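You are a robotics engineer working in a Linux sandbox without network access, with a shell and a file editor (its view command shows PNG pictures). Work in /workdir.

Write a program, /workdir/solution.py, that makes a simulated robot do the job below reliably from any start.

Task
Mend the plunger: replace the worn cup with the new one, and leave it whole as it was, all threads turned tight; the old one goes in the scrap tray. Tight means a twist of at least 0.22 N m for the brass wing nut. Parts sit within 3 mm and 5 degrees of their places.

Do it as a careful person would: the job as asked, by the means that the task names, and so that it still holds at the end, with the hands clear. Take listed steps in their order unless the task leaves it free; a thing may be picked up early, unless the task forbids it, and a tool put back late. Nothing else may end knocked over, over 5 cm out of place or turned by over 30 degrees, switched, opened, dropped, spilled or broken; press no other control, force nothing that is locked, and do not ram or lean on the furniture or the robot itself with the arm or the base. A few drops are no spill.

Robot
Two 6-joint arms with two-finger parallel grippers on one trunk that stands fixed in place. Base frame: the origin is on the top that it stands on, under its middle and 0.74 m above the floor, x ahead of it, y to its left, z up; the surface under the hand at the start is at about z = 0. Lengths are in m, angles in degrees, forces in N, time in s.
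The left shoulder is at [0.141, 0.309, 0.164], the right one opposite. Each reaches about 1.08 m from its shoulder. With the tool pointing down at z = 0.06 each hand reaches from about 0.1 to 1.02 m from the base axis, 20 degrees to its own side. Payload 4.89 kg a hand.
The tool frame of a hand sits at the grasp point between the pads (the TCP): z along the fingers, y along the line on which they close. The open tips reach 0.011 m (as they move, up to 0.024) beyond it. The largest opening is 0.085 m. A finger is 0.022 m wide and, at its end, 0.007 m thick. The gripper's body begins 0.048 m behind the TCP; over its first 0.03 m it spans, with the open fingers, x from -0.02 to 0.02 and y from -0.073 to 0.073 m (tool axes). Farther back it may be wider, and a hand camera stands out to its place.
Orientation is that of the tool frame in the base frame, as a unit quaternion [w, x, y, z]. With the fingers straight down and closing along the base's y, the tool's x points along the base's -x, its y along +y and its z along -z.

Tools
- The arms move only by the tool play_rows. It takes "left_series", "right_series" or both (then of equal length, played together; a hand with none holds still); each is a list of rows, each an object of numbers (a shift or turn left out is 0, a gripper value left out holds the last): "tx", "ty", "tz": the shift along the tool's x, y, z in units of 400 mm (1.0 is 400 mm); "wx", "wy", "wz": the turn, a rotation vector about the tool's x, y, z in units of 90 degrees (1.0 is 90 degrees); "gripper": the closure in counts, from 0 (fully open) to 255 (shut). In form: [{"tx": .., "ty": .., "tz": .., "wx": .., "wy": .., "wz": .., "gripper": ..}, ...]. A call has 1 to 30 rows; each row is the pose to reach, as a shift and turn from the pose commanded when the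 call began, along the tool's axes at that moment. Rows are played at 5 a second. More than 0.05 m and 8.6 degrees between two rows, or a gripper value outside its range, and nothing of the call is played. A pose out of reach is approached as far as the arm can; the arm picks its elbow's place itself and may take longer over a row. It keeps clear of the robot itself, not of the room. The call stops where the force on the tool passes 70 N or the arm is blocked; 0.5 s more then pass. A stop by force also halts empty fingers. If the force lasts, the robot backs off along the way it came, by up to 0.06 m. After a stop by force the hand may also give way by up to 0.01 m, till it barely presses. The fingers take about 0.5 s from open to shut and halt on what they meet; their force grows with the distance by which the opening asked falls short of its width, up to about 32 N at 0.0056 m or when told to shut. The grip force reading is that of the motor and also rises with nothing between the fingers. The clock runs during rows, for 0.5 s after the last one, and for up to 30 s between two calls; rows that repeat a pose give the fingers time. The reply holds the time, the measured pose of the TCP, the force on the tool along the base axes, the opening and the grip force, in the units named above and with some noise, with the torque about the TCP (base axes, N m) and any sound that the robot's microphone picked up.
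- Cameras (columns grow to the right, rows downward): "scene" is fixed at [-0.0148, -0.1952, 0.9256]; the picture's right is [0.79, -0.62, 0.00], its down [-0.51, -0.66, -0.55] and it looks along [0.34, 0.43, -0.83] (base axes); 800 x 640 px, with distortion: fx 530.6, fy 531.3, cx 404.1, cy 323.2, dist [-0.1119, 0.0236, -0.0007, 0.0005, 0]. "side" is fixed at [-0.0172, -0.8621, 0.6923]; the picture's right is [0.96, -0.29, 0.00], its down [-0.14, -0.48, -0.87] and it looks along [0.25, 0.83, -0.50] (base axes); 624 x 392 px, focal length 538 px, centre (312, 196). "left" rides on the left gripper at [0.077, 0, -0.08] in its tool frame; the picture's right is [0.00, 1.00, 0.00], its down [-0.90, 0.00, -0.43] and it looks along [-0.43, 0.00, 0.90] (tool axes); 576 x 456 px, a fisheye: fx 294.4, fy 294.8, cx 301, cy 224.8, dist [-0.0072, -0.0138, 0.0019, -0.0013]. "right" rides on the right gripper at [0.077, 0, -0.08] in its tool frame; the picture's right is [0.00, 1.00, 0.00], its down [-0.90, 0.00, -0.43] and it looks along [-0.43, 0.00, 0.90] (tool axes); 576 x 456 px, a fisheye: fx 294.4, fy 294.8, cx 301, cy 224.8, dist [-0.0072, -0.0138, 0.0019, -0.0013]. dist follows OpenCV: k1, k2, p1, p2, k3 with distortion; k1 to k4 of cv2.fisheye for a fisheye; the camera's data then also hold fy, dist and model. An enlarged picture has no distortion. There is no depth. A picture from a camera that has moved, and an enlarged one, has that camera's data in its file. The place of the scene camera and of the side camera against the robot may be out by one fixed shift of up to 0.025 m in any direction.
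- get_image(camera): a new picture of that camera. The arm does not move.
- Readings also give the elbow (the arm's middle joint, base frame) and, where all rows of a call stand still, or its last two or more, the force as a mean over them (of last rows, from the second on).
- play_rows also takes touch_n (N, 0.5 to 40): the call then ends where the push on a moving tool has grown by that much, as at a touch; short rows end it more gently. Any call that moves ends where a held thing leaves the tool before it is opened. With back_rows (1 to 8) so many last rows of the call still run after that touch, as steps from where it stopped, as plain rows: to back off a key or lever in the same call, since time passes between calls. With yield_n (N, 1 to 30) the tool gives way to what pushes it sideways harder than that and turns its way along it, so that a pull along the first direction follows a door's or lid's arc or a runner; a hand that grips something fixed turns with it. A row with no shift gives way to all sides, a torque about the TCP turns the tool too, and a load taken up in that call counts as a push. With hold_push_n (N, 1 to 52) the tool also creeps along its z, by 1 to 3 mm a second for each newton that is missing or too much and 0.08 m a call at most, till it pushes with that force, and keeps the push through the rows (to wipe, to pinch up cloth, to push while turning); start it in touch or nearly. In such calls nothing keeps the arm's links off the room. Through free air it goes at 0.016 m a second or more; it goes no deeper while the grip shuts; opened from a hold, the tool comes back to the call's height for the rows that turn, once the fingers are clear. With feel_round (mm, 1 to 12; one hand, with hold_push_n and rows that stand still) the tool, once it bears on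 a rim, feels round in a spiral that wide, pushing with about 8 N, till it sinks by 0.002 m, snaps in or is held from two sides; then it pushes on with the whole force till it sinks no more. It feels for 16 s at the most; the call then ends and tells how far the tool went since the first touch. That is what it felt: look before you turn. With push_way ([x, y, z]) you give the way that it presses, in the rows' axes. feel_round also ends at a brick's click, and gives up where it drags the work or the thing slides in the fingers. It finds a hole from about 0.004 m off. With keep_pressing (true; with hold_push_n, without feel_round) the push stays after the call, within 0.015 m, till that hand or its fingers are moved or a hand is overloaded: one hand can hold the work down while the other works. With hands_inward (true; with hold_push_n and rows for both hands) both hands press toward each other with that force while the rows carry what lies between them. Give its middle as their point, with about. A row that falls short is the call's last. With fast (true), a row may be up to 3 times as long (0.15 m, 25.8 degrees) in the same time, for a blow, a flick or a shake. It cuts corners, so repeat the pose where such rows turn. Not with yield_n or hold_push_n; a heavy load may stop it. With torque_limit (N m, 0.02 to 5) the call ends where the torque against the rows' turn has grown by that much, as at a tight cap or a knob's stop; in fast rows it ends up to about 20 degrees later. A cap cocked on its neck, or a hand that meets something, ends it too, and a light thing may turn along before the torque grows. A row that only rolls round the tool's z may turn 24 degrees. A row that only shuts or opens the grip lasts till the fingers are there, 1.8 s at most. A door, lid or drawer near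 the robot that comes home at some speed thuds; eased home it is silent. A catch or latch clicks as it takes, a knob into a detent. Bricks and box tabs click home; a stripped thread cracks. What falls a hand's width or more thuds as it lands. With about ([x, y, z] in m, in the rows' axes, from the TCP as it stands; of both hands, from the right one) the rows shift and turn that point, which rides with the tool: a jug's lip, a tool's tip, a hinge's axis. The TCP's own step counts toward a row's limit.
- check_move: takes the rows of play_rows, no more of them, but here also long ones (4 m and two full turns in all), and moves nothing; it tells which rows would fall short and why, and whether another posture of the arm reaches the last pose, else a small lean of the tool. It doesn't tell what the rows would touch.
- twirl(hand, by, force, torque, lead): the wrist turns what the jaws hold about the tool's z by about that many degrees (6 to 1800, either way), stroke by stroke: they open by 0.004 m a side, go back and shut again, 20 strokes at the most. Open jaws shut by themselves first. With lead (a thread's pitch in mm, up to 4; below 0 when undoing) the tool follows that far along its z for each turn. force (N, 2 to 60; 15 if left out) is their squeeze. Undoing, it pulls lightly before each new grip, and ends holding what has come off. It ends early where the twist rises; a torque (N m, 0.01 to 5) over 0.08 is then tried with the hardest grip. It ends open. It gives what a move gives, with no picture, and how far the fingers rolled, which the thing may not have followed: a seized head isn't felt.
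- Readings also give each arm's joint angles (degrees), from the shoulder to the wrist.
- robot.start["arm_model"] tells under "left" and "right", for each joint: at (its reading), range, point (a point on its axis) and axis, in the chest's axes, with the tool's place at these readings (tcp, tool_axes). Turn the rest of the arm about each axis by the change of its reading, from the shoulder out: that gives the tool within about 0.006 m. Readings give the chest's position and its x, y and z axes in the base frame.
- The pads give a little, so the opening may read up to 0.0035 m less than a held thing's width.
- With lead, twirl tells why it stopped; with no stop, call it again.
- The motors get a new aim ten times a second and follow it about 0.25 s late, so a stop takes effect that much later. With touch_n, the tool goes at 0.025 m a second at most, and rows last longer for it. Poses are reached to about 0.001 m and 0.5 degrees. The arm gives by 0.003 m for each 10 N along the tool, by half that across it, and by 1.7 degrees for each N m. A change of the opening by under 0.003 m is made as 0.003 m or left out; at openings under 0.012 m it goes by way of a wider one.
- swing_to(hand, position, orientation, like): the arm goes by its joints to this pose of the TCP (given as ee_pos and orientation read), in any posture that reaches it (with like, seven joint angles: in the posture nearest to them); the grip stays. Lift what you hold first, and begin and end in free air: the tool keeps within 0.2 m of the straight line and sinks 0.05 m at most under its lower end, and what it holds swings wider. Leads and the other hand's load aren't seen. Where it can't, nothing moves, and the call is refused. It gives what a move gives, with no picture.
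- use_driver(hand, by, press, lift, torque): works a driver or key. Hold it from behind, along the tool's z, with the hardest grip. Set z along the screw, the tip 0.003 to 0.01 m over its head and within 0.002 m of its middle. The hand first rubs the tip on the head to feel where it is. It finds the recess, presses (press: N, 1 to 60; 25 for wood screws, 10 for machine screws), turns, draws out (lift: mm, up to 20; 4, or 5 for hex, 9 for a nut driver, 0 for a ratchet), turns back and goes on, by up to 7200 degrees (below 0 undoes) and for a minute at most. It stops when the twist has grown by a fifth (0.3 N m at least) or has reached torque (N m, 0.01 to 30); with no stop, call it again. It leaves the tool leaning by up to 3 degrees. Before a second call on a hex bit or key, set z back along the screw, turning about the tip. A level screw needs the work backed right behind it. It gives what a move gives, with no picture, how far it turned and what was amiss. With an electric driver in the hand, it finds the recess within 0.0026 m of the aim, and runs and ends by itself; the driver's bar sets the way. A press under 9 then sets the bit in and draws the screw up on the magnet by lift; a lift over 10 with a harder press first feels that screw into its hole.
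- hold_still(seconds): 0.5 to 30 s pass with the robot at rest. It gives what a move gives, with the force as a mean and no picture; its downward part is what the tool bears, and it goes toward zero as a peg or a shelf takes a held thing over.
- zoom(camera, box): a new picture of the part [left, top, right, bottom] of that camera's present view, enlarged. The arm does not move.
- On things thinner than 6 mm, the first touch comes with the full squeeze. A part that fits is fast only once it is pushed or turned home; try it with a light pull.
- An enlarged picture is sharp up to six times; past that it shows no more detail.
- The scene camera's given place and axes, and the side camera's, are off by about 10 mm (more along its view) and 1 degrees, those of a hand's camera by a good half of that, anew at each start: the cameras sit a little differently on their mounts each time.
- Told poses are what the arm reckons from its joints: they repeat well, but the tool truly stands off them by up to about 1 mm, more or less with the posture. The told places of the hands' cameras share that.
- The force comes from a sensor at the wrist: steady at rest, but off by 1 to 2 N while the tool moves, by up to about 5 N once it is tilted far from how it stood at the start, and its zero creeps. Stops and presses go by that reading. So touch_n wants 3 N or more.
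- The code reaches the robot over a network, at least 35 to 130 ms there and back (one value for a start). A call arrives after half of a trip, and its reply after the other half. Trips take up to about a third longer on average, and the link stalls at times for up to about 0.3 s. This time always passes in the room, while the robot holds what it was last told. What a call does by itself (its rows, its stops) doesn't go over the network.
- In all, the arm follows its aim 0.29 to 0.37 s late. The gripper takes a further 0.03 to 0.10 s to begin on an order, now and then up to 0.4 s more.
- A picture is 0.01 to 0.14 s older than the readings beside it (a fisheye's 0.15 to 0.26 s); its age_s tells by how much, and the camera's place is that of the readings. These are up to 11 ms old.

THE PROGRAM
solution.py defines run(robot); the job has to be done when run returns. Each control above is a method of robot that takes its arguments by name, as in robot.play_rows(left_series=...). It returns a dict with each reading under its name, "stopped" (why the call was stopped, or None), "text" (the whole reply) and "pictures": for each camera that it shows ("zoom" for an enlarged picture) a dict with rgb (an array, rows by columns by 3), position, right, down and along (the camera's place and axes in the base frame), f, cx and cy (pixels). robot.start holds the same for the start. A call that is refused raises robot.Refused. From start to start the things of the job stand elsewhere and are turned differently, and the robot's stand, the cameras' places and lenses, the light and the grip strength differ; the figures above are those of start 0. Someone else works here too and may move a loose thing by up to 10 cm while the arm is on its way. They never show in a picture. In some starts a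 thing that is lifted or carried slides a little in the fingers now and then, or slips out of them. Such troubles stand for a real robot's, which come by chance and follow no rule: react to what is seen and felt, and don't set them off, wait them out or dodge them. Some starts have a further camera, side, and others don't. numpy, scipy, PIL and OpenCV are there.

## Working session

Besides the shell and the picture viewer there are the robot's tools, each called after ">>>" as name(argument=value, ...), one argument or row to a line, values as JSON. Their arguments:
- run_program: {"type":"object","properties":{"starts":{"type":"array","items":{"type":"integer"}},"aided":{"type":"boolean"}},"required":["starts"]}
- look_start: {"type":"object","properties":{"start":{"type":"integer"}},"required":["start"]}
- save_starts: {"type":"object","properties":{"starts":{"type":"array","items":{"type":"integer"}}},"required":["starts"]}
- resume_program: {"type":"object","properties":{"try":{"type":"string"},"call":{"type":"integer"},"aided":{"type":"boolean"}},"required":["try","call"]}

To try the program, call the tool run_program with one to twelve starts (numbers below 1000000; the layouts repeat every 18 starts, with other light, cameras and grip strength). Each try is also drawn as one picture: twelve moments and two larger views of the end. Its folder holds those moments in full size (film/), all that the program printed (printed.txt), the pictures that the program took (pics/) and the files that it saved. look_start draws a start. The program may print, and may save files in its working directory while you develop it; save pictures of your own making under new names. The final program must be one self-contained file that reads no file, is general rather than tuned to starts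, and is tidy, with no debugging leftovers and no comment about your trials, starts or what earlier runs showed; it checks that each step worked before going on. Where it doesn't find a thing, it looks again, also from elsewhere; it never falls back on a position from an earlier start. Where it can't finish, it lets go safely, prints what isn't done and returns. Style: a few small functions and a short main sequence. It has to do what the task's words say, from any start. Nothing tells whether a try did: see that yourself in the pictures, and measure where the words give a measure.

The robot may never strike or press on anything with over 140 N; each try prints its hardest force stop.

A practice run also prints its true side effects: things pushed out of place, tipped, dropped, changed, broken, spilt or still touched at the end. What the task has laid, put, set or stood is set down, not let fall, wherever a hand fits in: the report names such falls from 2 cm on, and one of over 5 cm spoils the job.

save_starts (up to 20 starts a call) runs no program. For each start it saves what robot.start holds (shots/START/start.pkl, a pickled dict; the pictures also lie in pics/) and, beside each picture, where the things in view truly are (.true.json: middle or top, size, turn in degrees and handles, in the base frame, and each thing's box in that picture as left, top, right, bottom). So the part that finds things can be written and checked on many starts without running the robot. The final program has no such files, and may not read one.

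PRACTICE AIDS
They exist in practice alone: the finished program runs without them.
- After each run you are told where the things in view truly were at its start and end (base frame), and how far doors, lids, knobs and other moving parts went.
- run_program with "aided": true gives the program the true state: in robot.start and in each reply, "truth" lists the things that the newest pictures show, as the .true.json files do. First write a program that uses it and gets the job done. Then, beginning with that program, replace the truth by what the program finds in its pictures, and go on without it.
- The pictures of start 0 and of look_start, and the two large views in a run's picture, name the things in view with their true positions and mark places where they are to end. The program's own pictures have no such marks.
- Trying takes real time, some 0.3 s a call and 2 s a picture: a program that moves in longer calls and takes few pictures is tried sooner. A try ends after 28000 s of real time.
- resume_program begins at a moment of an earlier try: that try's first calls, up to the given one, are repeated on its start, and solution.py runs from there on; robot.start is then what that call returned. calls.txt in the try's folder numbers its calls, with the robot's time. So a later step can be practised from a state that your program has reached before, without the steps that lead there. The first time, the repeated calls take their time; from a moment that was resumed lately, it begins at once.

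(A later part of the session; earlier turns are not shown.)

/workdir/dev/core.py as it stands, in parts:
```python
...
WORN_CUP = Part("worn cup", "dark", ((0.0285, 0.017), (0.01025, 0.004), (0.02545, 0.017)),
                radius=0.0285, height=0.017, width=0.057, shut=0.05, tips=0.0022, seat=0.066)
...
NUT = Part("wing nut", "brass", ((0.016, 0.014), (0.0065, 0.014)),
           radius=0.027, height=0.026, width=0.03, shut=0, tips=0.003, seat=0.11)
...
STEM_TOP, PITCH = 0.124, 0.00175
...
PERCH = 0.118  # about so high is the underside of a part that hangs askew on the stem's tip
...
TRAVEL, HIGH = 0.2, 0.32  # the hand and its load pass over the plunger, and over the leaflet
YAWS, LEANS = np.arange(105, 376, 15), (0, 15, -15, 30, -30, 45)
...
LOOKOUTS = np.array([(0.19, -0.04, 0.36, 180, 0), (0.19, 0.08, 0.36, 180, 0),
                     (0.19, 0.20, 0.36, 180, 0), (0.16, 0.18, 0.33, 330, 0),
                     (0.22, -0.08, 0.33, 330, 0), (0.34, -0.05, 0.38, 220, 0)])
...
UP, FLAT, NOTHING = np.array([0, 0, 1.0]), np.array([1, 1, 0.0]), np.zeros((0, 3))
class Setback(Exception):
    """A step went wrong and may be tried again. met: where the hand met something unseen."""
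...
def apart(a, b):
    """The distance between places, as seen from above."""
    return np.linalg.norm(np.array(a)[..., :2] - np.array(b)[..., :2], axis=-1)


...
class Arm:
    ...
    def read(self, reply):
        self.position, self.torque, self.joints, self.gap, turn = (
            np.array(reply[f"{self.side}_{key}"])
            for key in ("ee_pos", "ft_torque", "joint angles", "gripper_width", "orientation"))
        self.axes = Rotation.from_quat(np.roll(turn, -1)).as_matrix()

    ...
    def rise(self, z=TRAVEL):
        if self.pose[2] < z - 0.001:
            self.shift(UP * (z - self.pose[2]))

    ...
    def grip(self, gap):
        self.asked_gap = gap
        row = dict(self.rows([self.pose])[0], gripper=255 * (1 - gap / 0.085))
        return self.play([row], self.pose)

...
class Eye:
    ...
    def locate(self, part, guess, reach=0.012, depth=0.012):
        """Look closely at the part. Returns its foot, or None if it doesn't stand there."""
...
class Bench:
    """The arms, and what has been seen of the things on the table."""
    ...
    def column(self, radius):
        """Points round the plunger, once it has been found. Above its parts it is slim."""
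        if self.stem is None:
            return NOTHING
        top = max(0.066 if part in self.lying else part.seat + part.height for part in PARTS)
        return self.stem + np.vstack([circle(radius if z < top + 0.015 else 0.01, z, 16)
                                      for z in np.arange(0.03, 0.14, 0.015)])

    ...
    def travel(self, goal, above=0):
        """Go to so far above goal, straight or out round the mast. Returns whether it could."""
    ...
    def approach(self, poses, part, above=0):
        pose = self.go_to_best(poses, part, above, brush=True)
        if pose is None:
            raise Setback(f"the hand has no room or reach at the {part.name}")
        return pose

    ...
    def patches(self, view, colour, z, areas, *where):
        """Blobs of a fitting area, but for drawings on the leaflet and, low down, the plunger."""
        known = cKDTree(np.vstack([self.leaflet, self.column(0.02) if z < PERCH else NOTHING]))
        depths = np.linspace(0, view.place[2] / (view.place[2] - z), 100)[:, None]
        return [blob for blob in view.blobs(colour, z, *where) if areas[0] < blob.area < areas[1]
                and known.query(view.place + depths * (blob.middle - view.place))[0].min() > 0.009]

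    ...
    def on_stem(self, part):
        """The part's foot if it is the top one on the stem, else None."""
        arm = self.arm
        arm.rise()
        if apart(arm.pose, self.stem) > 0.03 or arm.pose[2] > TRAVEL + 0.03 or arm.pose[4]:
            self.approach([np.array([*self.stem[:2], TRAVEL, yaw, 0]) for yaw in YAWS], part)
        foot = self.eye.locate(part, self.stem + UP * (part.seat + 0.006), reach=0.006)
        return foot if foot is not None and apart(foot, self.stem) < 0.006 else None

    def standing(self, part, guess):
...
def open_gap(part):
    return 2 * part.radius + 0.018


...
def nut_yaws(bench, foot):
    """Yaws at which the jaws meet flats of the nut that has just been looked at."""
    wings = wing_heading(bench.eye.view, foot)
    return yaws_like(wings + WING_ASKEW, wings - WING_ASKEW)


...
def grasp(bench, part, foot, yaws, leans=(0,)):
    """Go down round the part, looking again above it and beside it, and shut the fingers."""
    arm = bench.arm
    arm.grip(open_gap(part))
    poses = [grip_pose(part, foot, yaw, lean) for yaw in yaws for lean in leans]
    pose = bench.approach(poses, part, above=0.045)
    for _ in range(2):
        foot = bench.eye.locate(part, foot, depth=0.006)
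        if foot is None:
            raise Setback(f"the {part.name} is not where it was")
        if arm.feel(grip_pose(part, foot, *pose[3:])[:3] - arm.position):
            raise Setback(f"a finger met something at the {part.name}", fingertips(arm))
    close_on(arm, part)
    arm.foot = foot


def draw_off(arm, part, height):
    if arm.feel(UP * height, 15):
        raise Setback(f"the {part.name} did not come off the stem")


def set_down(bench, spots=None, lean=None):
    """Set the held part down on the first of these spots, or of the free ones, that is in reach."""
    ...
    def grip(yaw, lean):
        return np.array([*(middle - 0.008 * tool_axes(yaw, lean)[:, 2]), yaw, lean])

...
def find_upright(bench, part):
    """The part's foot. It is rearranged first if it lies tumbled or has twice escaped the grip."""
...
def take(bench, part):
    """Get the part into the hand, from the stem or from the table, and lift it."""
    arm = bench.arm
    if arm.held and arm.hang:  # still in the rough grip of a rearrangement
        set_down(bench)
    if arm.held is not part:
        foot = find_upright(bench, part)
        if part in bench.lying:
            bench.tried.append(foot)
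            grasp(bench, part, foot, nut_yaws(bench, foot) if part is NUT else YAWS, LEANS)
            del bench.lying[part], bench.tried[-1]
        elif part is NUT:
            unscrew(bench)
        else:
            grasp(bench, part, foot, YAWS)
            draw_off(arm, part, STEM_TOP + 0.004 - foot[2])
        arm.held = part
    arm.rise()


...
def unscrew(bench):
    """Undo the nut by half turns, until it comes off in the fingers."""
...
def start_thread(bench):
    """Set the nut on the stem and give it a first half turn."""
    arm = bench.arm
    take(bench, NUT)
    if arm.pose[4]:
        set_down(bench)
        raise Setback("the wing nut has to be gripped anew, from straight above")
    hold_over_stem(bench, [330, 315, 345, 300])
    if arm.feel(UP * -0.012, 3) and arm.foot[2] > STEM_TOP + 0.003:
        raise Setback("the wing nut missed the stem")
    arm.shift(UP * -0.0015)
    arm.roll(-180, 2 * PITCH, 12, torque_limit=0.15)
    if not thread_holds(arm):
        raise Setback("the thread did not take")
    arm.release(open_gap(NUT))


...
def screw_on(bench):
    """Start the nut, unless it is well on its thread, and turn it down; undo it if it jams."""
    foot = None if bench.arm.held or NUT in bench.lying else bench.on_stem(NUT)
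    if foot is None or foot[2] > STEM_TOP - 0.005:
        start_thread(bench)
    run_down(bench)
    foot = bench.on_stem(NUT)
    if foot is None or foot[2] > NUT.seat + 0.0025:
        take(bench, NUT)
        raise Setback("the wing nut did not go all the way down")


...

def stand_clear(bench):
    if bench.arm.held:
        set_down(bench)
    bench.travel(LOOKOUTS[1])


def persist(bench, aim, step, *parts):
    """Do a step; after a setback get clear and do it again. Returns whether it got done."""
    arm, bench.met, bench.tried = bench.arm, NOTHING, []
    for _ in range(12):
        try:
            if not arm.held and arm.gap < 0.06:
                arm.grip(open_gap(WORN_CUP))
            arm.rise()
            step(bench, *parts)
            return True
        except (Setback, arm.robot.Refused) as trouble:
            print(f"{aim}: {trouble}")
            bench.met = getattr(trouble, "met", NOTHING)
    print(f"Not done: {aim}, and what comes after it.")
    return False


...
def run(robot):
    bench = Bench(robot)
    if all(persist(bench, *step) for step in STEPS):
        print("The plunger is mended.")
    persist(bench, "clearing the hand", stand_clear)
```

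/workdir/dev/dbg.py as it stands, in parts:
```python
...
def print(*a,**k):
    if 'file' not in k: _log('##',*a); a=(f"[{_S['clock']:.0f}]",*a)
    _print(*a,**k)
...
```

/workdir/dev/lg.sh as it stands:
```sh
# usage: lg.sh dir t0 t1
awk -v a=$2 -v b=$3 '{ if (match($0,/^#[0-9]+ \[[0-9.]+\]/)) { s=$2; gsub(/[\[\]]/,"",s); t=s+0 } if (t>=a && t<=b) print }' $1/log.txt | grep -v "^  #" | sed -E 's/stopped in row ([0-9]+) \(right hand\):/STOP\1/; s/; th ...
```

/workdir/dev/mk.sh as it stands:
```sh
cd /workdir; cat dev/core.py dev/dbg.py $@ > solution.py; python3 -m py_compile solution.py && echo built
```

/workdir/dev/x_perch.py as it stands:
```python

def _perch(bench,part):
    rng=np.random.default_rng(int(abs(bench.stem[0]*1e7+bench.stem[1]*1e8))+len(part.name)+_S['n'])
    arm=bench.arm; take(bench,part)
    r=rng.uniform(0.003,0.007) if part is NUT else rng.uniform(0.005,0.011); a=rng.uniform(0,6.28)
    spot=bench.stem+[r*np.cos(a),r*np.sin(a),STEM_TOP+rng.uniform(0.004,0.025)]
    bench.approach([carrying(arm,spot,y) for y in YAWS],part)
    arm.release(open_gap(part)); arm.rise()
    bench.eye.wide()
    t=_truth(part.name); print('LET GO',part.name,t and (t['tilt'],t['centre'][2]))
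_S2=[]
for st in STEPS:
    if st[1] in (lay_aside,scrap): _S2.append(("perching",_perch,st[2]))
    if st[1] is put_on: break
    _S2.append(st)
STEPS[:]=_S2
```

```bash
cd /workdir; python3 - <<'EOF'
p='dev/core.py'; s=open(p).read()
def rep(a,b):
    global s
    assert s.count(a)==1,(s.count(a),a)
    s=s.replace(a,b)
rep('''        known = cKDTree(np.vstack([self.leaflet, self.column(0.02) if z < PERCH else NOTHING]))
''','''        plunger = [self.column(radius) for radius in (0.006, 0.02) if z < PERCH]
        known = cKDTree(np.vstack([self.leaflet, *plunger]))
''')
rep('''        """The part's foot if it is the top one on the stem, else None."""
        arm = self.arm
        arm.rise()
        if apart(arm.pose, self.stem) > 0.03 or arm.pose[2] > TRAVEL + 0.03 or arm.pose[4]:
            self.approach([np.array([*self.stem[:2], TRAVEL, yaw, 0]) for yaw in YAWS], part)
        foot = self.eye.locate(part, self.stem + UP * (part.seat + 0.006), reach=0.006)
        return foot if foot is not None and apart(foot, self.stem) < 0.006 else None
''','''        """The part's foot if it is the top one on the stem; None after looks from two sides."""
        arm = self.arm
        arm.rise()
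        away = apart(arm.pose, self.stem) > 0.03 or arm.pose[2] > TRAVEL + 0.03 or arm.pose[4]
        for turn in (0, 60):
            if turn or away:
                yaws = YAWS[np.abs(YAWS - arm.pose[3]) >= turn]
                self.approach([np.array([*self.stem[:2], TRAVEL, yaw, 0]) for yaw in yaws], part)
            foot = self.eye.locate(part, self.stem + UP * (part.seat + 0.006), reach=0.006)
            if foot is not None and apart(foot, self.stem) < 0.006:
                return foot
        return None
''')
rep('''        foot = bench.eye.locate(part, foot, depth=0.006)
        if foot is None:
            raise Setback(f"the {part.name} is not where it was")
''','''        seen = bench.eye.locate(part, foot, depth=0.006)
        if seen is not None:
            foot = seen
        elif part in bench.lying:  # on the stem it may be in shadow, but cannot have moved
            raise Setback(f"the {part.name} is not where it was")
''')
rep('''    arm = bench.arm
    if arm.held and arm.hang:  # still in the rough grip of a rearrangement
        set_down(bench)
    if arm.held is not part:
        foot = find_upright(bench, part)
        if part in bench.lying:
            bench.tried.append(foot)
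            grasp(bench, part, foot, nut_yaws(bench, foot) if part is NUT else YAWS, LEANS)
            del bench.lying[part], bench.tried[-1]
        elif part is NUT:
            unscrew(bench)
        else:
            grasp(bench, part, foot, YAWS)
            draw_off(arm, part, STEM_TOP + 0.004 - foot[2])
        arm.held = part
    arm.rise()
''','''    arm, foot = bench.arm, find_upright(bench, part)
    if part in bench.lying:
        bench.tried.append(foot)
        grasp(bench, part, foot, nut_yaws(bench, foot) if part is NUT else YAWS, LEANS)
        del bench.lying[part], bench.tried[-1]
    elif part is NUT:
        unscrew(bench)
    else:
        grasp(bench, part, foot, YAWS)
        draw_off(arm, part, STEM_TOP + 0.004 - foot[2])
    arm.held = part
    arm.rise()
''')
rep('''        set_down(bench)
        raise Setback(f"the {part.name} sat askew in the fingers")
''','''        raise Setback(f"the {part.name} sits askew in the fingers")
''')
rep('''        set_down(bench)
        raise Setback("the wing nut has to be gripped anew''','''        raise Setback("the wing nut has to be gripped anew''')
rep('''    foot = None if bench.arm.held or NUT in bench.lying else bench.on_stem(NUT)
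''','''    foot = None if NUT in bench.lying else bench.on_stem(NUT)
''')
rep('''def stand_clear(bench):
    if bench.arm.held:
        set_down(bench)
    bench.travel(LOOKOUTS[1])
''','''def free_hand(bench):
    """Set down what the hand holds, or just open it, and raise it."""
    if bench.arm.held:
        set_down(bench)
    elif bench.arm.gap < 0.06:
        bench.arm.grip(open_gap(WORN_CUP))
    bench.arm.rise()
''')
rep('''    """Do a step; after a setback get clear and do it again. Returns whether it got done."""
    arm, bench.met, bench.tried = bench.arm, NOTHING, []
    for _ in range(12):
        try:
            if not arm.held and arm.gap < 0.06:
                arm.grip(open_gap(WORN_CUP))
            arm.rise()
            step(bench, *parts)
            return True
        except (Setback, arm.robot.Refused) as trouble:
''','''    """Do a step; after a setback begin it anew. Returns whether it got done."""
    bench.met, bench.tried = NOTHING, []
    for _ in range(12):
        try:
            free_hand(bench)
            step(bench, *details)
            return True
        except (Setback, bench.arm.robot.Refused) as trouble:
''')
rep("def persist(bench, aim, step, *parts):","def persist(bench, aim, step, *details):")
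rep('''    persist(bench, "clearing the hand", stand_clear)''','''    persist(bench, "clearing the hand", Bench.travel, LOOKOUTS[1])''')
open(p,'w').write(s)
EOF
sed -i 's/r=rng.uniform(0.003,0.007) if part is NUT else rng.uniform(0.005,0.011)/r=rng.uniform(0.001,0.004) if part is NUT else rng.uniform(0.002,0.007)/; s/rng.uniform(0.004,0.025)/rng.uniform(0.004,0.045)/' dev/x_perch.py
awk 'length>100' dev/core.py; wc -l dev/core.py; bash dev/mk.sh dev/x_perch.py
```

```text
1000 dev/core.py
built
```

>>> run_program(
  starts=[161,163,165,166,167,168,169,170,171,172],
  aided=true,
)

```text
start 161: the program ran to its end; ended at 1225 s after 3941 calls; force stops 0; side effects: none; picture: runs/024_start161/film.png
truly, at the start (base frame, m): new cup middle [-0.003, 0.175, 0.009], turned 93.0 degrees; brass follower middle [0.12, 0.05, 0.084], turned -90.0 degrees; red valve ring middle [0.12, 0.05, 0.104], turned -90.0 degrees; brass wing nut middle [0.12, 0.05, 0.123], turned -90.0 degrees; worn cup middle [0.12, 0.05, 0.075], turned -90.0 degrees; scrap top [0.11, -0.165, 0.004], turned -90.0 degrees; leaflet middle [0.399, 0.055, 0.133], turned -92.0 degrees
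truly, at the end (base frame, m): new cup middle [-0.003, 0.175, 0.009], turned 93.0 degrees; brass follower middle [0.227, 0.079, 0.014], turned 100.0 degrees; red valve ring middle [0.214, -0.045, 0.006], turned 61.0 degrees; brass wing nut middle [0.188, 0.167, 0.013], turned -157.0 degrees; worn cup middle [0.119, 0.046, 0.106], turned -87.0 degrees; scrap top [0.112, -0.176, 0.004], turned -96.0 degrees; leaflet middle [0.399, 0.055, 0.133], turned -92.0 degrees; scrap tray middle [0.112, -0.176, 0.015], turned -96.0 degrees
[173] LET GO wing nut (0, 0.013)
[220] LET GO valve ring (0, 0.006)
[268] LET GO follower (0, 0.084)
[317] LET GO worn cup (28, 0.106)
[377] scrapping the worn cup: the worn cup is not to be seen
[419] scrapping the worn cup: the hand has no room or reach at the worn cup
[502] scrapping the worn cup: the hand has no room or reach at the worn cup
[586] scrapping the worn cup: the hand has no room or reach at the worn cup
[669] scrapping the worn cup: the hand has no room or reach at the worn cup
[754] scrapping the worn cup: the hand has no room or reach at the worn cup
[853] scrapping the worn cup: the worn cup is not to be seen
[894] scrapping the worn cup: the hand has no room or reach at the worn cup
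[995] scrapping the worn cup: the worn cup is not to be seen
[1036] scrapping the worn cup: the hand has no room or reach at the worn cup
[1121] scrapping the worn cup: the hand has no room or reach at the worn cup
[1220] scrapping the worn cup: the worn cup is not to be seen
[1220] Not done: scrapping the worn cup, and what comes after it.

start 163: the program ran to its end; ended at 909 s after 1858 calls; force stops 0; side effects: pl cup worn was dropped, not set down; picture: runs/024_start163/film.png
truly, at the start (base frame, m): new cup middle [0.134, 0.266, 0.009], turned -151.0 degrees; brass follower middle [0.17, 0.15, 0.084], turned -90.0 degrees; red valve ring middle [0.17, 0.15, 0.104], turned -90.0 degrees; brass wing nut middle [0.17, 0.15, 0.123], turned -90.0 degrees; worn cup middle [0.17, 0.15, 0.075], turned -90.0 degrees; scrap top [0.16, -0.065, 0.004], turned -90.0 degrees; leaflet middle [0.407, 0.396, 0.133], turned -109.0 degrees
truly, at the end (base frame, m): new cup middle [0.134, 0.266, 0.009], turned -151.0 degrees; brass follower middle [0.397, 0.089, 0.014], turned -96.0 degrees; red valve ring middle [0.337, -0.016, 0.006], turned 49.0 degrees; brass wing nut middle [0.287, 0.083, 0.013], turned 8.0 degrees; worn cup middle [0.258, 0.18, 0.009], turned 62.0 degrees; scrap top [0.16, -0.065, 0.004], turned -90.0 degrees; scrap tray middle [0.16, -0.065, 0.015], turned -90.0 degrees
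[165] LET GO wing nut (0, 0.013)
[212] LET GO valve ring (180, 0.006)
[216] taking off the valve ring: the hand has no room or reach at the valve ring
[237] taking off the valve ring: the hand has no room or reach at the valve ring
[358] LET GO follower (0, 0.084)
[412] LET GO worn cup (180, 0.009)
[456] scrapping the worn cup: the hand has no room or reach at the worn cup
[480] scrapping the worn cup: the hand has no room or reach at the worn cup
[515] scrapping the worn cup: the hand has no room or reach at the worn cup
[560] scrapping the worn cup: the hand has no room or reach at the worn cup
[599] scrapping the worn cup: the hand has no room or reach at the worn cup
[635] scrapping the worn cup: the hand has no room or reach at the worn cup
[679] scrapping the worn cup: the hand has no room or reach at the worn cup
[724] scrapping the worn cup: the hand has no room or reach at the worn cup
[771] scrapping the worn cup: the hand has no room or reach at the worn cup
[816] scrapping the worn cup: the hand has no room or reach at the worn cup
[861] scrapping the worn cup: the hand has no room or reach at the worn cup
[906] scrapping the worn cup: the hand has no room or reach at the worn cup
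[906] Not done: scrapping the worn cup, and what comes after it.

start 165: the program ran to its end; ended at 429 s after 345 calls; force stops 0; side effects: none; picture: runs/024_start165/film.png
truly, at the start (base frame, m): new cup middle [0.198, 0.303, 0.009], turned 95.0 degrees; brass follower middle [0.27, 0.05, 0.084], turned -90.0 degrees; red valve ring middle [0.27, 0.05, 0.104], turned -90.0 degrees; brass wing nut middle [0.27, 0.05, 0.123], turned -90.0 degrees; worn cup middle [0.27, 0.05, 0.075], turned -90.0 degrees; scrap top [0.26, -0.165, 0.004], turned -90.0 degrees; leaflet middle [0.51, 0.286, 0.133], turned -84.0 degrees; scrap tray middle [0.26, -0.165, 0.015], turned -90.0 degrees
truly, at the end (base frame, m): new cup middle [0.198, 0.303, 0.009], turned 95.0 degrees; brass follower middle [0.204, 0.167, 0.014], turned -81.0 degrees; red valve ring middle [0.388, -0.017, 0.006], turned -135.0 degrees; brass wing nut middle [0.161, 0.052, 0.013], turned 172.0 degrees; worn cup middle [0.261, -0.166, 0.013], turned -3.0 degrees; scrap top [0.26, -0.165, 0.004], turned -90.0 degrees; scrap tray middle [0.26, -0.165, 0.015], turned -90.0 degrees
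[180] LET GO wing nut (90, 0.015)
[296] LET GO valve ring (0, 0.104)
[342] LET GO follower (0, 0.084)
[389] LET GO worn cup (0, 0.075)
[423] The plunger is mended.

start 166: the program ran to its end; ended at 1656 s after 2928 calls; force stops 0; side effects: none; picture: runs/024_start166/film.png
truly, at the start (base frame, m): new cup middle [-0.002, 0.111, 0.009], turned 153.0 degrees; brass follower middle [0.12, 0.05, 0.084], turned -90.0 degrees; red valve ring middle [0.12, 0.05, 0.104], turned -90.0 degrees; brass wing nut middle [0.12, 0.05, 0.123], turned -90.0 degrees; worn cup middle [0.12, 0.05, 0.075], turned -90.0 degrees; scrap top [0.11, -0.165, 0.004], turned -90.0 degrees; leaflet middle [0.39, 0.192, 0.133], turned -108.0 degrees
truly, at the end (base frame, m): new cup middle [-0.002, 0.111, 0.009], turned 153.0 degrees; brass follower middle [0.287, -0.118, 0.014], turned 150.0 degrees; red valve ring middle [0.199, 0.127, 0.006], turned -120.0 degrees; brass wing nut middle [0.155, 0.179, 0.013], turned 53.0 degrees; worn cup middle [0.123, 0.052, 0.106], turned -84.0 degrees; scrap top [0.11, -0.165, 0.004], turned -90.0 degrees; leaflet middle [0.39, 0.192, 0.133], turned -108.0 degrees; scrap tray middle [0.11, -0.165, 0.015], turned -90.0 degrees
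[166] LET GO wing nut (41, 0.13)
[266] perching: the valve ring did not come off the stem
[288] LET GO valve ring (0, 0.104)
[328] perching: the follower did not come off the stem
[352] LET GO follower (170, 0.017)
[398] taking off the follower: a finger met something at the follower
[447] taking off the follower: a finger met something at the follower
[496] taking off the follower: a finger met something at the follower
[547] taking off the follower: a finger met something at the follower
[598] taking off the follower: a finger met something at the follower
[648] taking off the follower: a finger met something at the follower
[699] taking off the follower: a finger met something at the follower
[751] taking off the follower: a finger met something at the follower
[808] taking off the follower: the follower slipped out of the fingers
[859] perching: the worn cup did not come off the stem
[883] LET GO worn cup (25, 0.106)
[942] scrapping the worn cup: the worn cup is not to be seen
[999] scrapping the worn cup: the worn cup is not to be seen
[1055] scrapping the worn cup: the worn cup is not to be seen
[1112] scrapping the worn cup: the worn cup is not to be seen
[1169] scrapping the worn cup: the worn cup is not to be seen
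[1225] scrapping the worn cup: the worn cup is not to be seen
[1283] scrapping the worn cup: the worn cup is not to be seen
[1324] scrapping the worn cup: the hand has no room or reach at the worn cup
[1425] scrapping the worn cup: the worn cup is not to be seen
[1482] scrapping the worn cup: the worn cup is not to be seen
[1522] scrapping the worn cup: the hand has no room or reach at the worn cup
[1609] scrapping the worn cup: the hand has no room or reach at the worn cup
[1609] Not done: scrapping the worn cup, and what comes after it.

start 167: the program ran to its end; ended at 1712 s after 6294 calls; force stops 0; side effects: none; picture: runs/024_start167/film.png
truly, at the start (base frame, m): new cup middle [0.232, 0.116, 0.009], turned -163.0 degrees; brass follower middle [0.12, 0.05, 0.084], turned -90.0 degrees; red valve ring middle [0.12, 0.05, 0.104], turned -90.0 degrees; brass wing nut middle [0.12, 0.05, 0.123], turned -90.0 degrees; worn cup middle [0.12, 0.05, 0.075], turned -90.0 degrees; scrap top [0.11, -0.165, 0.004], turned -90.0 degrees; leaflet middle [0.385, 0.15, 0.133], turned -88.0 degrees
truly, at the end (base frame, m): new cup middle [0.232, 0.116, 0.009], turned -163.0 degrees; brass follower middle [0.182, 0.277, 0.014], turned -120.0 degrees; red valve ring middle [0.163, 0.205, 0.006], turned -90.0 degrees; brass wing nut middle [0.199, -0.028, 0.013], turned -53.0 degrees; worn cup middle [0.121, 0.055, 0.106], turned -81.0 degrees; scrap top [0.111, -0.168, 0.004], turned -91.0 degrees; leaflet middle [0.385, 0.15, 0.133], turned -88.0 degrees; scrap tray middle [0.111, -0.168, 0.015], turned -91.0 degrees
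[164] LET GO wing nut (90, 0.015)
[273] taking off the wing nut: the wing nut is not where it was
[290] taking off the wing nut: a finger met something at the wing nut
[348] LET GO valve ring (0, 0.104)
[391] LET GO follower (105, 0.02)
[704] LET GO worn cup (33, 0.106)
[760] scrapping the worn cup: the worn cup is not to be seen
[820] scrapping the worn cup: the worn cup is not to be seen
[869] scrapping the worn cup: the hand has no room or reach at the worn cup
[959] scrapping the worn cup: the hand has no room or reach at the worn cup
[1050] scrapping the worn cup: the hand has no room or reach at the worn cup
[1141] scrapping the worn cup: the hand has no room or reach at the worn cup
[1224] scrapping the worn cup: the hand has no room or reach at the worn cup
[1307] scrapping the worn cup: the hand has no room or reach at the worn cup
[1397] scrapping the worn cup: the hand has no room or reach at the worn cup
[1488] scrapping the worn cup: the hand has no room or reach at the worn cup
[1577] scrapping the worn cup: the hand has no room or reach at the worn cup
[1667] scrapping the worn cup: the hand has no room or reach at the worn cup
[1667] Not done: scrapping the worn cup, and what comes after it.

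start 168: the program ran to its end; ended at 1224 s after 1563 calls; force stops 1, the hardest at 80 N; side effects: pl cup worn was dropped, not set down; picture: runs/024_start168/film.png
truly, at the start (base frame, m): new cup middle [0.122, 0.29, 0.009], turned -164.0 degrees; brass follower middle [0.12, 0.1, 0.084], turned -90.0 degrees; red valve ring middle [0.12, 0.1, 0.104], turned -90.0 degrees; brass wing nut middle [0.12, 0.1, 0.123], turned -90.0 degrees; worn cup middle [0.12, 0.1, 0.075], turned -90.0 degrees; scrap top [0.11, -0.115, 0.004], turned -90.0 degrees
truly, at the end (base frame, m): new cup middle [0.122, 0.29, 0.009], turned -164.0 degrees; brass follower middle [0.054, 0.217, 0.014], turned -88.0 degrees; red valve ring middle [0.188, 0.219, 0.006], turned 116.0 degrees; brass wing nut middle [0.214, 0.005, 0.013], turned -112.0 degrees; worn cup middle [-0.019, 0.339, 0.028], turned 100.0 degrees; scrap top [0.11, -0.115, 0.004], turned -90.0 degrees; leaflet middle [0.375, 0.175, 0.133], turned -81.0 degrees; scrap tray middle [0.11, -0.115, 0.015], turned -90.0 degrees
[164] LET GO wing nut (0, 0.133)
[177] taking off the wing nut: the wing nut does not turn
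[290] LET GO valve ring (0, 0.006)
[338] LET GO follower (0, 0.084)
[384] LET GO worn cup (90, 0.028)
[455] scrapping the worn cup: the fingers did not close on the worn cup
[520] scrapping the worn cup: a finger met something at the worn cup
[589] scrapping the worn cup: the fingers did not close on the worn cup
[659] scrapping the worn cup: the fingers did not close on the worn cup
[730] scrapping the worn cup: the fingers did not close on the worn cup
[795] scrapping the worn cup: a finger met something at the worn cup
[863] scrapping the worn cup: the fingers did not close on the worn cup
[936] scrapping the worn cup: the fingers did not close on the worn cup
[1006] scrapping the worn cup: the fingers did not close on the worn cup
[1076] scrapping the worn cup: the fingers did not close on the worn cup
[1149] scrapping the worn cup: the fingers did not close on the worn cup
[1217] scrapping the worn cup: a finger met something at the worn cup
[1217] Not done: scrapping the worn cup, and what comes after it.

start 169: the program ran to its end; ended at 1121 s after 4009 calls; force stops 0; side effects: none; picture: runs/024_start169/film.png
truly, at the start (base frame, m): new cup middle [0.258, 0.237, 0.009], turned -10.0 degrees; brass follower middle [0.17, 0.15, 0.084], turned -90.0 degrees; red valve ring middle [0.17, 0.15, 0.104], turned -90.0 degrees; brass wing nut middle [0.17, 0.15, 0.123], turned -90.0 degrees; worn cup middle [0.17, 0.15, 0.075], turned -90.0 degrees; scrap top [0.16, -0.065, 0.004], turned -90.0 degrees; leaflet middle [0.444, 0.357, 0.133], turned -79.0 degrees; scrap tray middle [0.16, -0.065, 0.015], turned -90.0 degrees
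truly, at the end (base frame, m): new cup middle [0.258, 0.237, 0.009], turned -10.0 degrees; brass follower middle [0.114, 0.245, 0.014], turned 119.0 degrees; red valve ring middle [0.3, 0.018, 0.006], turned -90.0 degrees; brass wing nut middle [0.274, 0.122, 0.013], turned 112.0 degrees; worn cup middle [0.165, 0.151, 0.106], turned -98.0 degrees; scrap top [0.16, -0.065, 0.004], turned -90.0 degrees; scrap tray middle [0.16, -0.065, 0.015], turned -90.0 degrees
[160] LET GO wing nut (0, 0.013)
[179] taking off the wing nut: the wing nut slipped out of the fingers
[289] LET GO valve ring (0, 0.104)
[330] LET GO follower (0, 0.084)
[348] taking off the follower: the follower slipped out of the fingers
[398] LET GO worn cup (32, 0.106)
[452] scrapping the worn cup: the worn cup is not to be seen
[505] scrapping the worn cup: the worn cup is not to be seen
[558] scrapping the worn cup: the worn cup is not to be seen
[597] scrapping the worn cup: the hand has no room or reach at the worn cup
[682] scrapping the worn cup: the worn cup is not to be seen
[722] scrapping the worn cup: the hand has no room or reach at the worn cup
[805] scrapping the worn cup: the worn cup is not to be seen
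[844] scrapping the worn cup: the hand has no room or reach at the worn cup
[931] scrapping the worn cup: the worn cup is not to be seen
[967] scrapping the worn cup: the hand has no room or reach at the worn cup
[1028] scrapping the worn cup: the hand has no room or reach at the worn cup
[1087] scrapping the worn cup: the hand has no room or reach at the worn cup
[1087] Not done: scrapping the worn cup, and what comes after it.

start 170: the program ran to its end; ended at 492 s after 363 calls; force stops 1, the hardest at 80 N; side effects: pl valve is still touched; picture: runs/024_start170/film.png
truly, at the start (base frame, m): new cup middle [0.328, 0.009, 0.009], turned 15.0 degrees; brass follower middle [0.22, 0.1, 0.084], turned -90.0 degrees; red valve ring middle [0.22, 0.1, 0.104], turned -90.0 degrees; brass wing nut middle [0.22, 0.1, 0.123], turned -90.0 degrees; worn cup middle [0.22, 0.1, 0.075], turned -90.0 degrees; scrap top [0.21, -0.115, 0.004], turned -90.0 degrees; leaflet middle [0.547, 0.14, 0.133], turned -91.0 degrees
truly, at the end (base frame, m): new cup middle [0.328, 0.009, 0.009], turned 15.0 degrees; brass follower middle [0.22, 0.101, 0.084], turned -89.0 degrees; red valve ring middle [0.173, 0.278, 0.025], turned -145.0 degrees; brass wing nut middle [0.327, 0.129, 0.013], turned -38.0 degrees; worn cup middle [0.22, 0.101, 0.075], turned -89.0 degrees; scrap top [0.21, -0.115, 0.004], turned -90.0 degrees; leaflet middle [0.547, 0.14, 0.133], turned -91.0 degrees; scrap tray middle [0.21, -0.115, 0.015], turned -90.0 degrees
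[172] LET GO wing nut (0, 0.133)
[187] taking off the wing nut: the wing nut does not turn
[241] LET GO valve ring (63, 0.108)
[296] taking off the valve ring: the valve ring found no table under it
[305] taking off the valve ring: the valve ring found no table under it
[313] taking off the valve ring: the valve ring found no table under it
[322] taking off the valve ring: the valve ring found no table under it
[331] taking off the valve ring: the valve ring found no table under it
[338] taking off the valve ring: the valve ring found no table under it
[348] taking off the valve ring: the valve ring found no table under it
[357] taking off the valve ring: the valve ring found no table under it
[366] taking off the valve ring: the valve ring found no table under it
[375] taking off the valve ring: the valve ring found no table under it
[383] taking off the valve ring: the valve ring found no table under it
[392] taking off the valve ring: the valve ring found no table under it
[392] Not done: taking off the valve ring, and what comes after it.
[400] clearing the hand: the valve ring found no table under it
[409] clearing the hand: the valve ring found no table under it
[416] clearing the hand: the valve ring found no table under it
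[424] clearing the hand: the valve ring found no table under it
[433] clearing the hand: the valve ring found no table under it
[442] clearing the hand: the valve ring found no table under it
[451] clearing the hand: the valve ring found no table under it
[459] clearing the hand: the valve ring found no table under it
[468] clearing the hand: the valve ring found no table under it
[476] clearing the hand: the valve ring found no table under it
[484] clearing the hand: the valve ring found no table under it
[492] clearing the hand: the valve ring found no table under it
[492] Not done: clearing the hand, and what comes after it.

start 171: the program ran to its end; ended at 768 s after 720 calls; force stops 0; side effects: none; picture: runs/024_start171/film.png
truly, at the start (base frame, m): new cup middle [0.023, 0.124, 0.009], turned -143.0 degrees; brass follower middle [0.22, 0.1, 0.084], turned -90.0 degrees; red valve ring middle [0.22, 0.1, 0.104], turned -90.0 degrees; brass wing nut middle [0.22, 0.1, 0.123], turned -90.0 degrees; worn cup middle [0.22, 0.1, 0.075], turned -90.0 degrees; scrap top [0.21, -0.115, 0.004], turned -90.0 degrees; leaflet middle [0.464, 0.262, 0.133], turned -92.0 degrees
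truly, at the end (base frame, m): new cup middle [0.205, 0.289, 0.009], turned -174.0 degrees; brass follower middle [0.115, 0.128, 0.014], turned -96.0 degrees; red valve ring middle [0.256, 0.23, 0.006], turned -114.0 degrees; brass wing nut middle [0.153, 0.217, 0.013], turned 52.0 degrees; worn cup middle [0.21, -0.119, 0.013], turned -100.0 degrees; scrap top [0.21, -0.115, 0.004], turned -90.0 degrees; scrap tray middle [0.21, -0.115, 0.015], turned -90.0 degrees; leaflet middle [0.464, 0.262, 0.133], turned -92.0 degrees
[167] LET GO wing nut (40, 0.129)
[227] taking off the wing nut: the wing nut is not to be seen
[499] taking off the wing nut: the wing nut is not to be seen
[584] taking off the wing nut: a finger met something at the wing nut
[632] LET GO valve ring (0, 0.104)
[680] LET GO follower (0, 0.084)
[728] LET GO worn cup (0, 0.075)
[762] The plunger is mended.

start 172: the program ran to its end; ended at 390 s after 338 calls; force stops 0; side effects: none; picture: runs/024_start172/film.png
truly, at the start (base frame, m): new cup middle [0.191, 0.271, 0.009], turned -137.0 degrees; brass follower middle [0.27, 0.1, 0.084], turned -90.0 degrees; red valve ring middle [0.27, 0.1, 0.104], turned -90.0 degrees; brass wing nut middle [0.27, 0.1, 0.123], turned -90.0 degrees; worn cup middle [0.27, 0.1, 0.075], turned -90.0 degrees; scrap top [0.26, -0.115, 0.004], turned -90.0 degrees; leaflet middle [0.566, 0.193, 0.133], turned -90.0 degrees; scrap tray middle [0.26, -0.115, 0.015], turned -90.0 degrees
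truly, at the end (base frame, m): new cup middle [0.191, 0.271, 0.009], turned -137.0 degrees; brass follower middle [0.306, 0.231, 0.014], turned -124.0 degrees; red valve ring middle [0.161, 0.099, 0.006], turned -43.0 degrees; brass wing nut middle [0.378, 0.128, 0.013], turned -159.0 degrees; worn cup middle [0.258, -0.115, 0.013], turned -66.0 degrees; scrap top [0.26, -0.115, 0.004], turned -90.0 degrees; scrap tray middle [0.26, -0.115, 0.015], turned -90.0 degrees
[156] LET GO wing nut (49, 0.13)
[255] LET GO valve ring (0, 0.006)
[301] LET GO follower (0, 0.014)
[350] LET GO worn cup (0, 0.009)
[384] The plunger is mended.
```

```bash
cd /workdir; python3 - <<'EOF'
import glob,re
n=0
for f in sorted(glob.glob('runs/0[012]*/log.txt')):
    L=open(f).read().split('\n'); n+=1
    for i,l in enumerate(L):
        if l.startswith('## ') and ('slipped' in l or 'slip' in l):
            prev=[x for x in L[:i] if ' p=[' in x][-2:]
            if 'rearrange' in prev[-1]: continue
            ps=[re.search(r'p=(\[.*?\])',x)[1] for x in prev]
            nxt=[x for x in L[i:i+25] if 'FIT' in x][:2]
            o=[(re.search(r'-> (None|\[.*?\])',x)[1][:4]=='None', (re.search(r'TRUE (\[.*?\] tilt=\S+)',x) or [0,''])[1]) for x in nxt]
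            print(f[5:17],l[3:40],'from z',eval(ps[0])[2],'|',o[0] if not o[0][0] else o[-1])
print(n)
EOF
```

```text
010_start103 putting on the valve ring: the valve  from z 0.0232 | (False, '[0.199 0.104 0.   ] tilt=180')
012_start107 taking off the wing nut: the wing nut from z 0.2003 | (True, '[0.225 0.023 0.   ] tilt=0')
012_start107 taking off the wing nut: the wing nut from z 0.027 | (True, '[0.215 0.022 0.   ] tilt=0')
012_start108 starting the wing nut: the wing nut s from z 0.0269 | (True, '[0.136 0.189 0.   ] tilt=0')
012_start111 taking off the valve ring: the valve  from z 0.1997 | (False, '[0.318 0.188 0.   ] tilt=0')
012_start113 putting on the follower: the follower from z 0.0379 | (True, '[ 0.213 -0.035  0.   ] tilt=0')
012_start114 starting the wing nut: the wing nut s from z 0.1995 | (True, '[0.167 0.187 0.   ] tilt=0')Traceback (most recent call last):
  File "<stdin>", line 12, in <module>
IndexError: list index out of range
```

```bash
cd /workdir; bash dev/lg.sh runs/024_start168 160 180 200 | tail -18; echo; bash dev/lg.sh runs/024_start166 255 268 200
```

```text
## LET GO wing nut (0,0.133)
   FIT wing nut guess=[0.1192 0.1017 0.116 ] -> [0.1192 0.1019 0.1206] shown=[0.88 1.  ] TRUE [0.12 0.1  0.12] tilt=0 yaw=87.0 err=[-0.8  1.9  0.6]
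   FIT wing nut guess=[0.1192 0.1017 0.116 ] -> [0.1191 0.102  0.1204] shown=[0.88 1.  ] TRUE [0.12 0.1  0.12] tilt=0 yaw=87.0 err=[-0.9  2.   0.4]
   WINGS 87.0 true 87.0
#115 [165.1] grasp/grip p=[0.1201,0.1019,0.2002] yaw=285.0 F=[-0.3,-0.5,-0.5] Tz=-0.03 w=0.0721 g=0.2 
#117 [167.5] follow/roll p=[0.1201,0.1019,0.1999] yaw=109.5 F=[0.0,-0.2,-0.5] Tz=0.0 w=0.0721 g=0.0 
#118 [168.8] follow/move p=[0.1191,0.1016,0.2001] yaw=109.8 F=[0.2,0.0,-0.3] Tz=0.0 w=0.0721 g=0.0 
#119 [170.1] follow/move p=[0.1192,0.1018,0.1925] yaw=109.8 F=[-0.1,-0.4,0.1] Tz=0.01 w=0.0721 g=0.0 
   FIT wing nut guess=[0.1191 0.102  0.1204] -> [0.1193 0.1014 0.1205] shown=[0.83 0.98] TRUE [0.12 0.1  0.12] tilt=0 yaw=87.0 err=[-0.7  1.4  0.5]
#121 [173.1] grasp/feel p=[0.119,0.1017,0.1469] yaw=109.8 F=[-0.1,-0.1,-0.1] Tz=0.02 w=0.0721 g=0.1 
   FIT wing nut guess=[0.1193 0.1014 0.1205] -> [0.1196 0.1011 0.1201] shown=[0.75 0.98] TRUE [0.12 0.1  0.12] tilt=0 yaw=87.0 err=[-0.4  1.1  0.1]
#123 [174.2] grasp/feel p=[0.1192,0.1007,0.146] yaw=109.8 F=[-0.4,-0.1,0.1] Tz=0.02 w=0.0721 g=0.1 
#124 [175.5] close_on/grip p=[0.1195,0.1008,0.1461] yaw=109.4 F=[1.2,0.1,0.3] Tz=0.02 w=0.0296 g=22.4 
#125 [177.2] unscrew/roll p=[0.1379,0.109,0.1464] yaw=194.0 lean=-1.2 F=[-0.4,-0.5,-0.3] Tz=0.0 w=0.0 g=18.6 heard: thud | STOP6 the force on the tool passed its limit at 80 N (the readings are from a
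## taking off the wing nut: the wing nut does not turn
#126 [178.1] free_hand/grip p=[0.1382,0.1093,0.1464] yaw=194.0 F=[-0.3,-0.2,-0.5] Tz=0.0 w=0.0751 g=0.0 
#127 [179.6] shift/move p=[0.1381,0.109,0.2005] yaw=194.0 F=[0.2,0.0,-0.4] Tz=0.0 w=0.0751 g=0.1 
   FIT wing nut guess=[0.1192 0.1017 0.116 ] -> None TRUE [0.019 0.171 0.   ] tilt=0 yaw=-148.0

#192 [255.2] follow/move p=[0.1199,0.0491,0.1996] yaw=209.7 F=[0.7,0.2,-0.3] Tz=0.0 w=0.0723 g=0.1 
   FIT valve ring guess=[0.1204 0.0493 0.104 ] -> [0.1203 0.05   0.0984] shown=[1.   0.81] TRUE [0.12  0.051 0.098] tilt=0 yaw=-90.0 err=[ 0.3 -1.   0.4]
#194 [256.6] grasp/grip p=[0.1199,0.0492,0.1995] yaw=209.7 F=[0.7,0.4,-0.5] Tz=-0.01 w=0.0685 g=0.0 
#196 [258.0] follow/move p=[0.1206,0.0501,0.1994] yaw=209.7 F=[0.5,0.4,0.0] Tz=-0.01 w=0.0685 g=0.1 
#197 [259.4] follow/move p=[0.1203,0.0497,0.166] yaw=209.7 F=[-0.1,-0.4,-0.1] Tz=0.01 w=0.0685 g=0.0 
   FIT valve ring guess=[0.1203 0.05   0.0984] -> [0.1202 0.0496 0.0986] shown=[1.   0.77] TRUE [0.12  0.051 0.098] tilt=0 yaw=-90.0 err=[ 0.2 -1.4  0.6]
#199 [262.1] grasp/feel p=[0.1204,0.05,0.1208] yaw=209.7 F=[1.0,-0.2,0.0] Tz=0.01 w=0.0685 g=0.0 
   FIT valve ring guess=[0.1202 0.0496 0.0986] -> [0.1202 0.0493 0.0985] shown=[0.94 0.79] TRUE [0.12  0.051 0.098] tilt=0 yaw=-90.0 err=[ 0.2 -1.7  0.5]
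#201 [263.3] grasp/feel p=[0.1196,0.0491,0.1207] yaw=209.7 F=[0.7,0.2,0.0] Tz=0.01 w=0.0685 g=0.0 
#202 [264.4] close_on/grip p=[0.1196,0.0492,0.1209] yaw=209.7 F=[0.0,0.5,0.1] Tz=0.01 w=0.0499 g=19.6 
#203 [266.2] draw_off/feel p=[0.1198,0.0494,0.1502] yaw=209.7 F=[-0.1,0.0,-1.1] Tz=-0.01 w=0.0454 g=0.0 STOP6 the held thing left the tool
## perching: the valve ring did not come off the stem
#204 [267.1] free_hand/grip p=[0.1198,0.0494,0.1502] yaw=209.7 F=[0.3,0.4,-0.5] Tz=-0.02 w=0.0755 g=0.0 
```

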